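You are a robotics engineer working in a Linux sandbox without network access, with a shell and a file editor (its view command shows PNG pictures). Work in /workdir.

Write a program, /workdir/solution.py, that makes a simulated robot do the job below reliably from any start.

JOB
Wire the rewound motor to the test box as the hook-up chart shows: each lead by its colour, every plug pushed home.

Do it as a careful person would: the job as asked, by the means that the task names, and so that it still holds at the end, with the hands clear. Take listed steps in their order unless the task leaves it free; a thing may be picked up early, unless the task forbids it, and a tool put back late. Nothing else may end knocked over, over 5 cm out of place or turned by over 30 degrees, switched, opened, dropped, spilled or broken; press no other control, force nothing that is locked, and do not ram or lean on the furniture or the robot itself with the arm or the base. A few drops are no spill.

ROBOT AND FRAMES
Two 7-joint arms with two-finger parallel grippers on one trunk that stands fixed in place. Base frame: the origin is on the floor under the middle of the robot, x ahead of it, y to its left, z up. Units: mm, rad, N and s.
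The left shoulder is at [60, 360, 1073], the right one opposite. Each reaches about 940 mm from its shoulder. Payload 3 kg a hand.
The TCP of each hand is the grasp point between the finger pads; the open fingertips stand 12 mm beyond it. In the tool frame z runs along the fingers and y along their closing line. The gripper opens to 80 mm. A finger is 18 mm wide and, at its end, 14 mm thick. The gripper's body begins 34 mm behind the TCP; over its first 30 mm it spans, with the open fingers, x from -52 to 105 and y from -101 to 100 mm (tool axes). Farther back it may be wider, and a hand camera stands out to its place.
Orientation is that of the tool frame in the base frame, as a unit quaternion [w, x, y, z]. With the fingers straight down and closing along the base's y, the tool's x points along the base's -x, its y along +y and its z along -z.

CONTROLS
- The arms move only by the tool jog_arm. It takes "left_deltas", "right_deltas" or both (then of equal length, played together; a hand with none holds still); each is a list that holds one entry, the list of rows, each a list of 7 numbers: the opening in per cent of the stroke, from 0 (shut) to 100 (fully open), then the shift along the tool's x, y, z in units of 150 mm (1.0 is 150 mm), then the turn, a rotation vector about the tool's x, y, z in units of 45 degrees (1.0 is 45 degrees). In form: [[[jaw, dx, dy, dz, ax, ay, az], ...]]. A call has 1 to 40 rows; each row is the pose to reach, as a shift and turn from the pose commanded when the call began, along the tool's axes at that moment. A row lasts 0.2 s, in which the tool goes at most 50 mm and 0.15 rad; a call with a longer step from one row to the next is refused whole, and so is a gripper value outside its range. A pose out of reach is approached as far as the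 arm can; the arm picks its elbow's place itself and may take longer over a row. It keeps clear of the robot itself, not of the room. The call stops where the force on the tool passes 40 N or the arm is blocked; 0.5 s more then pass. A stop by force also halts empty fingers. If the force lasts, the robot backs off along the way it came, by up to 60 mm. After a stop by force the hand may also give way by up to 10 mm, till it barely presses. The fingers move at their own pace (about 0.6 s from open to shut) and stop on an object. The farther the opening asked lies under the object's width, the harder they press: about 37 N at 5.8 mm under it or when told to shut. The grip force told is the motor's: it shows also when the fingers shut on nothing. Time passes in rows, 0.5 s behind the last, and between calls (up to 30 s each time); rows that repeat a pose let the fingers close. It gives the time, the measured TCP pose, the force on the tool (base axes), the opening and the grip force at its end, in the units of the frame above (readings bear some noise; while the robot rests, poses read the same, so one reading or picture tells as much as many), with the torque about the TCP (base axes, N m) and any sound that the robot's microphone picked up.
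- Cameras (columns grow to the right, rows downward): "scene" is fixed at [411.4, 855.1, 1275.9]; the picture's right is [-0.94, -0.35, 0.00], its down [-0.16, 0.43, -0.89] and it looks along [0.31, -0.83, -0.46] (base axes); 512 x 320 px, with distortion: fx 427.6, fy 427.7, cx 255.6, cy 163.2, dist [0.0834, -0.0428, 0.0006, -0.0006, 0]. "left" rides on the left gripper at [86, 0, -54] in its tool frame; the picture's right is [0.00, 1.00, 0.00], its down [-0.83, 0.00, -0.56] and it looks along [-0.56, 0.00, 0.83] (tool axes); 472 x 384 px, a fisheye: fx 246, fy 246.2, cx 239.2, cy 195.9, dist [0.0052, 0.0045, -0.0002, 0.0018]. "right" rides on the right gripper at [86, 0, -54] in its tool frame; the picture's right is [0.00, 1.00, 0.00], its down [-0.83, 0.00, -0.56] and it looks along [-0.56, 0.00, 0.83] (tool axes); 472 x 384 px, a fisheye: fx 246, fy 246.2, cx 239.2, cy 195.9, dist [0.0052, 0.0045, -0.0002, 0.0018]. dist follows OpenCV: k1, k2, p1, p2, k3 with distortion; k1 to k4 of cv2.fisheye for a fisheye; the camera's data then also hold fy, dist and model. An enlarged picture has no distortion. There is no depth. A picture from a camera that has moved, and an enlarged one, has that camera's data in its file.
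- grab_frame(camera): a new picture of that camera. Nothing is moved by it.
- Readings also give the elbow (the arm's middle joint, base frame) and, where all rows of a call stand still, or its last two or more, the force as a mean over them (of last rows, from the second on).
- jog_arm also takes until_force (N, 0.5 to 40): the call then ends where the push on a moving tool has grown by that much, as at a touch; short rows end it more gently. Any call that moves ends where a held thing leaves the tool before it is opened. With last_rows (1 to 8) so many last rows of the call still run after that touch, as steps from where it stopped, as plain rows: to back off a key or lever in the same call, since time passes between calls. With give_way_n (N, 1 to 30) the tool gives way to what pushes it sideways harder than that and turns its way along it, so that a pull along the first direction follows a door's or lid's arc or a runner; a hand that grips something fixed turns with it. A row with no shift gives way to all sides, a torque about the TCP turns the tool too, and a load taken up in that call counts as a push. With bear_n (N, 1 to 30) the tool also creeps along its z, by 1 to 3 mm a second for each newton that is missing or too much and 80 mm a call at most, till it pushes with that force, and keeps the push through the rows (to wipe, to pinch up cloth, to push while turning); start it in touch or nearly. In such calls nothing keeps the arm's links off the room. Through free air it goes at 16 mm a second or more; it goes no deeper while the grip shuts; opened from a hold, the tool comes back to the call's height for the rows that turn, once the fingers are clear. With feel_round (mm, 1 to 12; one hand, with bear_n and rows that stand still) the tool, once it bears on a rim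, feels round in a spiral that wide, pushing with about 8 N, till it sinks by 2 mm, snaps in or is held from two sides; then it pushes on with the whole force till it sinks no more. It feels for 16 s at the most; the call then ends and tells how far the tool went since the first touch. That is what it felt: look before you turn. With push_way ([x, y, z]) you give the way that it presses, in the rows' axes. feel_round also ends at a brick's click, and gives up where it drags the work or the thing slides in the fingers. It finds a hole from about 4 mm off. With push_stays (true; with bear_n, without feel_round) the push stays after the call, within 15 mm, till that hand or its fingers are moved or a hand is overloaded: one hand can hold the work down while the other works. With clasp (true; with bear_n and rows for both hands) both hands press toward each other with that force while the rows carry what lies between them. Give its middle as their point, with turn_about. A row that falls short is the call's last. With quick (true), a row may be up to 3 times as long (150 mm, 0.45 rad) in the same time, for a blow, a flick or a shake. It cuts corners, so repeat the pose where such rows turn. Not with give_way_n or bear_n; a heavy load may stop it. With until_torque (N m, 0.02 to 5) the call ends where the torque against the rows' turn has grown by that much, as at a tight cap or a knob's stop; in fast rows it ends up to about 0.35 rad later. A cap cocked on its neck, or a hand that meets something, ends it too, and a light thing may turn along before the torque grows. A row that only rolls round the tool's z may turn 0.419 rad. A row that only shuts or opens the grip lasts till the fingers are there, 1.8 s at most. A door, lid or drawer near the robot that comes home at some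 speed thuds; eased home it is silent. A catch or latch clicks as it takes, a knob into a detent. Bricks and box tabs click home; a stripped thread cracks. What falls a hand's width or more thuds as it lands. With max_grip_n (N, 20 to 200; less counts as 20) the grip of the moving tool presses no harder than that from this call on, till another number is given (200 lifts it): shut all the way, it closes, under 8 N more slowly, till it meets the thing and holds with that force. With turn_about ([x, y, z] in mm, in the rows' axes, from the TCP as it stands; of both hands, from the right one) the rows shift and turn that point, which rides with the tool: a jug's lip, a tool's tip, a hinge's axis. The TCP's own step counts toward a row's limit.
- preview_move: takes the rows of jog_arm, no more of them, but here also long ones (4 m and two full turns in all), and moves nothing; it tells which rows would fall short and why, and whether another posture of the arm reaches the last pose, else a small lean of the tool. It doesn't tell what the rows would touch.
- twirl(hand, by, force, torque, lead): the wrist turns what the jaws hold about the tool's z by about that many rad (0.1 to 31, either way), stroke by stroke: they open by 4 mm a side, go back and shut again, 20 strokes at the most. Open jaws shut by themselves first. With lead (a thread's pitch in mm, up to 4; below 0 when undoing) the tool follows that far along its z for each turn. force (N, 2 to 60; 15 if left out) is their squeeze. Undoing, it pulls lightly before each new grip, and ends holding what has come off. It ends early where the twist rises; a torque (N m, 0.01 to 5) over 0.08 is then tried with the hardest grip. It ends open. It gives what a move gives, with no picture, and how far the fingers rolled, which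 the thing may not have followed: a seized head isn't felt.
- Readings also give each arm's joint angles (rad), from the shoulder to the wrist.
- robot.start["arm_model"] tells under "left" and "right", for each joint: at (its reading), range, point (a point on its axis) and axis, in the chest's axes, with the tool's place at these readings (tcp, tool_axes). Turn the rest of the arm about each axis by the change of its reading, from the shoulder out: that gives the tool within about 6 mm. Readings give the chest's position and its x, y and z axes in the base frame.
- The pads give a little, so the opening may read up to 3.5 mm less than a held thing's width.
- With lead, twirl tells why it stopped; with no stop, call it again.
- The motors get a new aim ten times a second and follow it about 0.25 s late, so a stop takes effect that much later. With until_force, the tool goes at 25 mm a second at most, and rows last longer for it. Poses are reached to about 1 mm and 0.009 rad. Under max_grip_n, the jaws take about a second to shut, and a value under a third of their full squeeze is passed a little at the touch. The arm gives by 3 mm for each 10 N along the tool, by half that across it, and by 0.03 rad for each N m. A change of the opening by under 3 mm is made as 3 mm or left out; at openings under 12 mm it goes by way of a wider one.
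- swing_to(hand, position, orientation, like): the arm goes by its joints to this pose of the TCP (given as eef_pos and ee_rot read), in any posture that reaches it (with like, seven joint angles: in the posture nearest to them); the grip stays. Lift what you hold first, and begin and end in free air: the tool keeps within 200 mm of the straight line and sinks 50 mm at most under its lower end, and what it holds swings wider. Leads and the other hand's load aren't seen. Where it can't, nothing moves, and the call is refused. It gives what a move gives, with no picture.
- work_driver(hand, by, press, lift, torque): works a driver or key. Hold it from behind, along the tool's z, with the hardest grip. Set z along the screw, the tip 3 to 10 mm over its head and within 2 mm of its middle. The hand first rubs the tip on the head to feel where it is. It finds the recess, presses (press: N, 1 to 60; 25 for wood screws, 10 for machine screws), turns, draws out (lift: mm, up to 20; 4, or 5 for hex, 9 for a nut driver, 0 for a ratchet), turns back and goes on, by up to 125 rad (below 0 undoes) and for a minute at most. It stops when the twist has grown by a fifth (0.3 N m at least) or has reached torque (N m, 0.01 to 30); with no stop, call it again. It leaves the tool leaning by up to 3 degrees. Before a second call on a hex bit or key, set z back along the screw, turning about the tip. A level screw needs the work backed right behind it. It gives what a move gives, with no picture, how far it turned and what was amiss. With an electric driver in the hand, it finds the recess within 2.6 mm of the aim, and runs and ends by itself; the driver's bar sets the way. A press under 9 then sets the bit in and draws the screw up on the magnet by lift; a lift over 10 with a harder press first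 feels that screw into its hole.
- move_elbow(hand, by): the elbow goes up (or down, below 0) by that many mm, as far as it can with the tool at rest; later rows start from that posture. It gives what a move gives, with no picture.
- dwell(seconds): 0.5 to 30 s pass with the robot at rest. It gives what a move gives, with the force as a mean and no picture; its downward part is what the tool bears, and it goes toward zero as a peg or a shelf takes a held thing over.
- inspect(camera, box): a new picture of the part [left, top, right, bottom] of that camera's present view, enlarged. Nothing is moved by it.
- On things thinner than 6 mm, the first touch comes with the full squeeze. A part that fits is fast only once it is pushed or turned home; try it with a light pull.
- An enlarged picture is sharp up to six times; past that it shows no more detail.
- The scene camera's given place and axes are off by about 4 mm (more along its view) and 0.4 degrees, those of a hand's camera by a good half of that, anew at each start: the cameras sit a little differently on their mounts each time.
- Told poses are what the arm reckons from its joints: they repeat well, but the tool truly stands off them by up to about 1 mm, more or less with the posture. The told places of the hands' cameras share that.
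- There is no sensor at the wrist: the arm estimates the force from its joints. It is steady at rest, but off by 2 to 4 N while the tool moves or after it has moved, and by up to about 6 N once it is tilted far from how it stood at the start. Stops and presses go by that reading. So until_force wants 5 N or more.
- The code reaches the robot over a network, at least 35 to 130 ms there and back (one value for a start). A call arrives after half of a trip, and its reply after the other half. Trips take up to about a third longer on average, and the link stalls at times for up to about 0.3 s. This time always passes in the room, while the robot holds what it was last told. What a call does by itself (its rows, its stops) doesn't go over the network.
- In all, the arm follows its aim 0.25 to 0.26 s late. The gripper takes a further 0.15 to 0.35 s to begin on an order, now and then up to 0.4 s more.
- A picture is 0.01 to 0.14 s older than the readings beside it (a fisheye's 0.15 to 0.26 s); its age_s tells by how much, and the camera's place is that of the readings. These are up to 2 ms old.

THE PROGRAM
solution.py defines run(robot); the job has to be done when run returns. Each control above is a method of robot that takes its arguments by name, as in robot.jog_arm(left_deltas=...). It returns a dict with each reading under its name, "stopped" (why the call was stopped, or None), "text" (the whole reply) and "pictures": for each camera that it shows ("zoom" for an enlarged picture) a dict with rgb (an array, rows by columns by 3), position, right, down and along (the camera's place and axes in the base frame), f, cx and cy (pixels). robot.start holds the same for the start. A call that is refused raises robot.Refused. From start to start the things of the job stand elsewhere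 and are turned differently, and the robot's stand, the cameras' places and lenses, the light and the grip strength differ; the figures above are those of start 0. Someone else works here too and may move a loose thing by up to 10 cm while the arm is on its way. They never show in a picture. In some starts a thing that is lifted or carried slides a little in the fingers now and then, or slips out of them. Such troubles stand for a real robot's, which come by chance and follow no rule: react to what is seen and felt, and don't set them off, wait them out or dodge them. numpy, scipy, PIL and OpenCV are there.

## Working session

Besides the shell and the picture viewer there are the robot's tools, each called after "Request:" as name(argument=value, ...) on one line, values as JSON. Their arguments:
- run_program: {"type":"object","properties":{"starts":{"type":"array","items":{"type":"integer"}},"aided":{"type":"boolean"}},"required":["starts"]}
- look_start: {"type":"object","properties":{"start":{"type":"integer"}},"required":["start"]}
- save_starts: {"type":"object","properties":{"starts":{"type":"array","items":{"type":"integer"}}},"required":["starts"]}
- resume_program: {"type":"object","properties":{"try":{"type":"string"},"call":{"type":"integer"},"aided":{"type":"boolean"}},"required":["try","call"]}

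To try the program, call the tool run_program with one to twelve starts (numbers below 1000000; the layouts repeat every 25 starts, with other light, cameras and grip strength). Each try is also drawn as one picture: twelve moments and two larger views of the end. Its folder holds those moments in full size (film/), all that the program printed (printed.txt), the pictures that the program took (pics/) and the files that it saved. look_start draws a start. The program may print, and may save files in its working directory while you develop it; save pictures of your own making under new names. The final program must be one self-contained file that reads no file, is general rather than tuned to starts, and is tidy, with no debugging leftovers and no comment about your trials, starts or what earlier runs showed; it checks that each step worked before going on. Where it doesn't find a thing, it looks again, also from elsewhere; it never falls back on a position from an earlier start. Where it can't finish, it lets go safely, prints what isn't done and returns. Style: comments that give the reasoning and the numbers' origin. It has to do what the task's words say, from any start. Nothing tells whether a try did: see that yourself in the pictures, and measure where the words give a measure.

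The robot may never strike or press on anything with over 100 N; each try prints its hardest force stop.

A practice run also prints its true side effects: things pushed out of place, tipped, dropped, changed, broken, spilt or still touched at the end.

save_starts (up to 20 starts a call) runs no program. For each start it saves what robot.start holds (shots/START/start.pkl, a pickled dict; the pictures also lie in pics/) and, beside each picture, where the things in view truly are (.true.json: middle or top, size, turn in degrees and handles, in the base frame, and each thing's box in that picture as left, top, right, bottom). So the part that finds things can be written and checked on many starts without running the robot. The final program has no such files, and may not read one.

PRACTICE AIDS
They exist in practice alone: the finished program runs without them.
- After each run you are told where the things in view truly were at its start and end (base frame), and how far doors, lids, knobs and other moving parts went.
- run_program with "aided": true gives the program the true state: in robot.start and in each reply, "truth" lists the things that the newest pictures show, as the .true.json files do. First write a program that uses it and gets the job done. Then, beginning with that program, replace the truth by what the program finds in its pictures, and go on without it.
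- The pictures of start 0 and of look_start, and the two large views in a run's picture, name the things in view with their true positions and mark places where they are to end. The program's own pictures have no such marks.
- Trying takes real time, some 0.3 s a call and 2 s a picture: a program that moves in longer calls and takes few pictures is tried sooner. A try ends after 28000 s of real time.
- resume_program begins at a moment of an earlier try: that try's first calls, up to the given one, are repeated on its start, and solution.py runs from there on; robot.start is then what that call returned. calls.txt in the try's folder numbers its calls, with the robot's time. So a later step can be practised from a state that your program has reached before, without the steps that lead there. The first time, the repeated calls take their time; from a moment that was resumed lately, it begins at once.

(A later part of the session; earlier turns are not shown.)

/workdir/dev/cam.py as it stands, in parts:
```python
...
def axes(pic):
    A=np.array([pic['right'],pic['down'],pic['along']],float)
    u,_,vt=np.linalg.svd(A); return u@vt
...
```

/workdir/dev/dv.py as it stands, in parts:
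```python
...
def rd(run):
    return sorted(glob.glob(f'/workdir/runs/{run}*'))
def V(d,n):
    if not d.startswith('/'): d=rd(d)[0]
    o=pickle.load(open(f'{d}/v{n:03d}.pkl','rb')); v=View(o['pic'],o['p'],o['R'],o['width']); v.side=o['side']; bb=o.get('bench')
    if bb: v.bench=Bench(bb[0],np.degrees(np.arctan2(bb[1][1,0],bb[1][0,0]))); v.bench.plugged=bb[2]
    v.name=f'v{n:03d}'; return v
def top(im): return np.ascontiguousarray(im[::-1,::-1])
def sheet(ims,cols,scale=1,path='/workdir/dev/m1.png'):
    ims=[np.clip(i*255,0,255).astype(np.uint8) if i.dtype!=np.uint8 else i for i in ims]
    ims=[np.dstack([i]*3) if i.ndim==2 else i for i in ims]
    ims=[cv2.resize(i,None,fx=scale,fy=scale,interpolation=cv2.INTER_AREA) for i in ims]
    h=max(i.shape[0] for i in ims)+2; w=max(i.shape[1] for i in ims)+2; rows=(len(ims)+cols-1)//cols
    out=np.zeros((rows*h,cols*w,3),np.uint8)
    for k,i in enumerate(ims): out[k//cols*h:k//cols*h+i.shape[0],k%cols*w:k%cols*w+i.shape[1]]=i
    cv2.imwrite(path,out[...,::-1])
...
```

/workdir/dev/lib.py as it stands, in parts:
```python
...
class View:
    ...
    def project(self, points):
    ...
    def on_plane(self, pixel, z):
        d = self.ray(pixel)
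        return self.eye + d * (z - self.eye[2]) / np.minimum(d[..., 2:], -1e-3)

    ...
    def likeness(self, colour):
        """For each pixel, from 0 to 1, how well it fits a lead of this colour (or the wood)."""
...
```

```bash
cd /workdir; grep -v picture runs/016_start0/printed.txt | cut -c1-260 | head -110; cd dev; python -c "
from dv import *
vs=[V('016',n) for n in (70,)]
print(rd('016'))
sheet([top(v.rgb) for v in vs],1,1.3)
"
```

```text
grid 0.96 0.95 1.0 0.22
   stopped right [623.5 -54.  773.4] stopped in row 4 (right hand): the force on the tool changed by as much as was asked; the commanded pose now lies on the row's line, as far along as the tool got [-0.5 -0.1 -0.1]
touch 759.8 seen [644.82 -53.32 759.63]
survey white []
survey black []
survey green [<green [793.2 168.6 725.8] yaw -80 dip -0 s 0.91>, <green [836.5 175.7 725.8] yaw -78 dip -0 s 0.90>]
survey red [<red [561.7 157.6 725.8] yaw -109 dip -0 s 0.98>, <red [602.9 143.9 725.8] yaw -108 dip -0 s 0.98>]
survey yellow [<yellow [654.2 228.7 725.8] yaw -99 dip -0 s 0.96>, <yellow [697.3 222.3 725.8] yaw -97 dip -0 s 0.93>]
survey blue []
survey white [<white [ 766.1 -257.4  725.8] yaw 72 dip -0 s 0.96>, <white [ 808.1 -271.3  725.8] yaw 71 dip -0 s 0.94>]
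survey black [<black [ 662.7 -316.8  725.8] yaw 87 dip -0 s 0.89>, <black [ 707.  -319.2  725.8] yaw 85 dip -0 s 0.78>]
survey blue [<blue [ 572.5 -309.   725.8] yaw 96 dip -0 s 0.98>, <blue [ 616.6 -305.5  725.8] yaw 94 dip -0 s 0.98>]
===== yellow 1
search yellow [675.72 225.47 725.8 ] [<yellow [654.3 228.9 725.8] yaw -98 dip -0 s 0.95>, <yellow [697.5 222.5 725.8] yaw -97 dip -0 s 0.90>, <yellow [718.3 341.9 725.8] yaw 82 dip -0 s 0.60>, <yellow [721.1 360.8 725.8] yaw 86 dip -0 s 0.57>, <yellow [659.2 2
   rest [708.11 120.19 725.8 ]
   close <yellow [699.  220.7 725.8] yaw -97 dip -0 s 0.98>
   close <yellow [698.3 221.4 725.8] yaw -97 dip -0 s 0.98>
   gripped 10.9 z 0.14
   prior [20.29  0.47 35.96] [ 0.69 -0.    0.72]
   held [ 1.05 -0.16 -1.88 -0.08 -1.09  0.  ] fit 6.44 base 2.05 tip [19.63 -0.86 38.04]
   held [-0.05  0.01  0.12  0.02  0.15  0.  ] fit 6.28 base 2.21 tip [19.68 -0.75 37.91]
   hole [ 1.91  3.03 -1.36] 0.83 tilt [ 0.  0. -1.]
   poke 0 0 [-0.58 -2.05 -0.05] [-0.9  0.9 10.7]
   poke 1 0 [ 1.68 -1.37 -3.79] [3.3 1.3 4.2]
   poke -1 0 [-0.64 -0.58 -4.76] [ 4.4 -0.7  4.6]
   pushed 0 [  1.     0.07 -15.75] [ 4.7  2.9 29.2] ['heard: snap']
   open [  0.91   0.09 -15.77] [1.6 0.5 2.1]
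===== yellow 0
search yellow [708.11 120.19 725.8 ] [<yellow [714.1 127.9 730. ] yaw 137 dip 15 s 0.78>, <yellow [762.8 -69.6 766.8] yaw 135 dip -15 s 0.66>, <yellow [755.8 -62.9 783.3] yaw 135 dip 0 s 0.65>, <yellow [821.2  51.3 766.2] yaw -22 dip 0 s 0.52>]
   close <yellow [742.8 -45.6 766.8] yaw 127 dip -15 s 0.54>
TROUBLE the yellow plug is no longer there
===== black 1
search black [ 684.81 -318.02  725.8 ] [<black [ 662.8 -316.9  725.8] yaw 87 dip -0 s 0.83>, <black [ 705.5 -315.6  734.1] yaw 72 dip 48 s 0.68>]
   rest [ 691.36 -220.93  725.8 ]
   close <black [ 709.3 -310.6  734.1] yaw 97 dip 48 s 0.76>
   close <black [ 706.  -309.6  734.1] yaw 81 dip 48 s 0.60>
TROUBLE the black plug is no longer there
===== red 1
search red [582.28 150.73 725.8 ] [<red [560.9 158.3 725.8] yaw -108 dip -0 s 0.97>, <red [602.3 144.6 725.8] yaw -107 dip -0 s 0.96>]
   rest [659.65 180.21 725.8 ]
   close <red [603.2 143.6 725.8] yaw -107 dip -0 s 0.99>
   close <red [602.5 143.3 725.8] yaw -107 dip -0 s 0.99>
   gripped 10.8 z 0.24
   prior [20.36  0.08 35.97] [ 0.7  -0.01  0.72]
   held [ 0.66 -0.41  0.32 -0.02 -0.5  -0.  ] fit 7.4 base 2.09 tip [21.04 -0.72 36.22]
   held [ 0.34 -0.12 -0.17 -0.05 -0.26 -0.  ] fit 7.13 base 2.32 tip [21.13 -1.01 36.6 ]
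   hole [ 2.64  2.5  -1.98] 0.75 tilt [-0. -0. -1.]
   poke 0 0 [ 0.11  0.07 -4.09] [ 1.  -0.9  6.5]
   stopped left [752.   13.8 781.3] stopped in row 7 (left hand): the force on the tool passed its limit at 40 N (the readings are from after the stop); the commanded pose is now the measured one [ 2.8 -0.7  2.3]
   pushed 0 [ -3.02   1.29 -15.97] [ 2.8 -0.7  2.3] ['heard: snap']
   open [ -2.22   1.69 -15.87] [0.5 0.9 1.7]
===== red 0
search red [659.65 180.21 725.8 ] [<red [659.1 117.5 725.8] yaw 163 dip -0 s 0.91>, <red [765.1   7.7 781.1] yaw -46 dip 34 s 0.61>, <red [755.8  18.9 784.4] yaw 127 dip 0 s 0.60>]
TROUBLE no hand can take a red plug as it lies
===== white 1
search white [ 787.11 -264.34  725.8 ] [<white [ 766.6 -258.3  725.8] yaw 72 dip -0 s 0.96>, <white [ 808.3 -272.5  725.8] yaw 71 dip -0 s 0.94>]
   rest [ 596.16 -227.71  725.8 ]
   close <white [ 766.5 -253.5  725.8] yaw 73 dip -0 s 0.99>
   close <white [ 766.1 -253.5  725.8] yaw 73 dip -0 s 0.99>
   gripped 10.9 z -0.06
   prior [21.41 -0.07 36.48] [0.7  0.01 0.72]
   held [-0.24 -2.29  2.07 -0.15 -0.08 -0.  ] fit 5.94 base 2.45 tip [22.67 -2.33 34.93]
   held [-0.15 -0.2  -0.25 -0.04  0.08 -0.  ] fit 5.49 base 2.43 tip [22.37 -2.5  35.02]
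   hole [ 2.05  0.59 -0.42] 0.54 tilt [ 0.  0. -1.]
   poke 0 0 [ 0.59  0.01 -5.15] [1.4 1.  3.2]
   pushed 0 [ 0.23  2.22 -7.65] [-6.1  0.1 30.9] []
   pushed 3 [-0.36  2.16 -7.73] [-6.9  0.8 28.3] []
   pushed 5 [-0.52  2.07 -7.73] [-6.3 -0.9 27.6] []
   open [-0.52  2.07 -7.83] [ 1.1  0.5 -0.8]
===== white 0
search white [ 596.16 -227.71  725.8 ] [<white [ 796.5 -251.4  725.8] yaw -42 dip -0 s 0.92>, <white [ 759.3 -215.7  725.8] yaw 134 dip -0 s 0.52>]
TROUBLE no hand can take a white plug as it lies
===== green 1
search green [814.81 172.17 725.8 ] [<green [793.3 167.6 725.8] yaw -80 dip -0 s 0.93>, <green [836.5 175.1 725.8] yaw -78 dip -0 s 0.91>]
   rest [606.33 175.56 725.8 ]
   close <green [795.2 167.  725.8] yaw -81 dip -0 s 0.99>
   close <green [794.2 166.7 725.8] yaw -81 dip -0 s 0.99>
   gripped 10.8 z 0.04
   prior [20.4   0.17 35.5 ] [ 0.7  -0.    0.72]
   held [ 0.98 -0.29  0.   -0.03 -0.94 -0.  ] fit 6.96 base 2.5 tip [21.08 -0.88 36.2 ]
   held [-0.26 -0.04 -0.7  -0.05 -0.26 -0.01] fit 7.09 base 2.63 tip [20.37 -1.09 36.52]
   hole [ 2.31  2.66 -1.61] 0.73 tilt [-0. -0. -1.]
   poke 0 0 [ 0.61 -0.04 -4.83] [ 1.1 -0.8  6.8]
   pushed 0 [  0.17   0.94 -16.2 ] [ 1.  -1.2 29.3] ['heard: snap']
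   open [  0.07   0.94 -16.2 ] [0.3 0.7 2.6]
===== green 0
search green [606.33 175.56 725.8 ] []
search green [704.82 206.68 719.8 ] [<green [848.5 191.2 725.8] yaw 44 dip -0 s 0.92>, <green [769.7  38.1 770. ] yaw -59 dip 27 s 0.62>]
TROUBLE no hand can take a green plug as it lies
===== blue 1
search blue [ 594.57 -307.28  725.8 ] [<blue [ 573.1 -308.3  725.8] yaw 95 dip -0 s 0.91>, <blue [ 617.3 -305.   725.8] yaw 93 dip -0 s 0.88>]
   rest [ 618.68 -294.42  725.8 ]
   close <blue [ 617.7 -301.7  725.8] yaw 94 dip -0 s 0.98>
   close <blue [ 617.3 -301.7  725.8] yaw 94 dip -0 s 0.98>
   gripped 10.9 z 0.14
   prior [20.25 -0.14 35.6 ] [0.7  0.01 0.72]
   held [ 0.65 -2.38  1.72 -0.33 -0.28 -0.  ] fit 7.42 base 2.25 tip [21.79 -2.56 35.01]
   held [-0.22  0.1   0.4   0.01  0.02 -0.  ] fit 7.5 base 2.32 tip [21.94 -2.44 34.57]
   hole [ 0.77 -0.02  0.22] 0.8 tilt [-0.  0. -1.]
   poke 0 0 [ 1.38  0.45 -4.69] [3.6 3.2 1.7]
   pushed 0 [  0.11   3.33 -16.37] [-0.8  2.8 29.3] ['heard: snap']
   open [ -0.     3.31 -16.37] [ 1.5  0.5 -0.3]
===== blue 0
search blue [ 618.68 -294.42  725.8 ] [<blue [ 665.5 -242.4  725.8] yaw -167 dip -0 s 0.90>, <blue [ 763.7 -148.1  783.4] yaw 37 dip 39 s 0.52>]
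   close <blue [ 668.  -237.5  725.8] yaw -167 dip -0 s 0.91>
   close <blue [ 669.2 -238.   725.8] yaw -167 dip -0 s 0.83>
   gripped 11.3 z 0.3
   prior [-36.68  -0.58   7.8 ] [-1.  0.  0.]
   held [-0.22  2.39  0.92  0.96 -0.23  0.  ] fit 5.79 base 2.27 tip [-36.45  -2.24   6.27]
   held [ 0.19 -0.08 -0.16  0.03  0.04  0.  ] fit 5.67 base 2.34 tip [-36.64  -2.19   6.41]
['/workdir/runs/016_start0']
```

View /workdir/dev/m1.png

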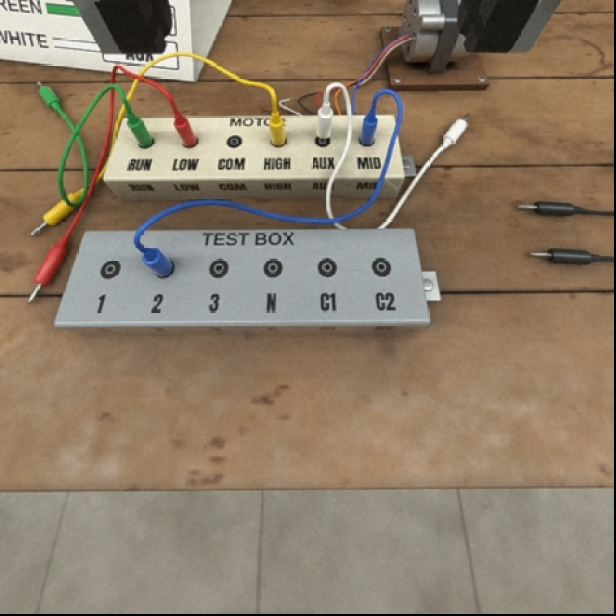

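```bash
cd /workdir/dev; python -c "
from dv import *
for n in (3,5,70,62):
    v=V('016',n); print(v.eye, v.axes[2], v.focal, v.centre, v.on_plane([236,0],720), v.on_plane([236,236],720), v.on_plane([236,471],720), v.R[:,2])
vs=[V('016',n) for n in (5,6)]
ims=[]
for v in vs:
    u=v.project(np.array([685,-316,726.])).astype(int); sl=np.s_[u[1]-60:u[1]+60,u[0]-70:u[0]+70]
    ims+= [v.rgb[sl], v.likeness('black')[sl]]
sheet(ims,4,2)
"
```

```text
[ 670.9  252.4 1039.8] [ 0.33 -0.   -0.94] [292.5 292.5] [236.3 356.3] [475.87 251.14 720.  ] [653.49 251.52 720.  ] [945.5  252.15 720.  ] [-0.26 -0.   -0.97]
[ 670.8 -357.9 1042.5] [ 0.33  0.   -0.94] [292.5 292.5] [236.3 356.3] [ 475.19 -356.64  720.  ] [ 654.02 -357.37  720.  ] [ 949.06 -358.58  720.  ] [-0.26  0.   -0.97]
[ 559.1  -97.7 1041.6] [ 0.56  0.   -0.83] [292.5 292.5] [236.3 356.3] [464.53 -96.29 720.  ] [626.71 -96.85 720.  ] [1029.5   -98.24  720.  ] [ 0.  0. -1.]
[ 574.8 -339.1 1042.3] [ 0.33 -0.   -0.94] [292.5 292.5] [236.3 356.3] [ 377.59 -338.65  720.  ] [ 556.77 -339.27  720.  ] [ 850.71 -340.27  720.  ] [-0.26  0.   -0.97]
```

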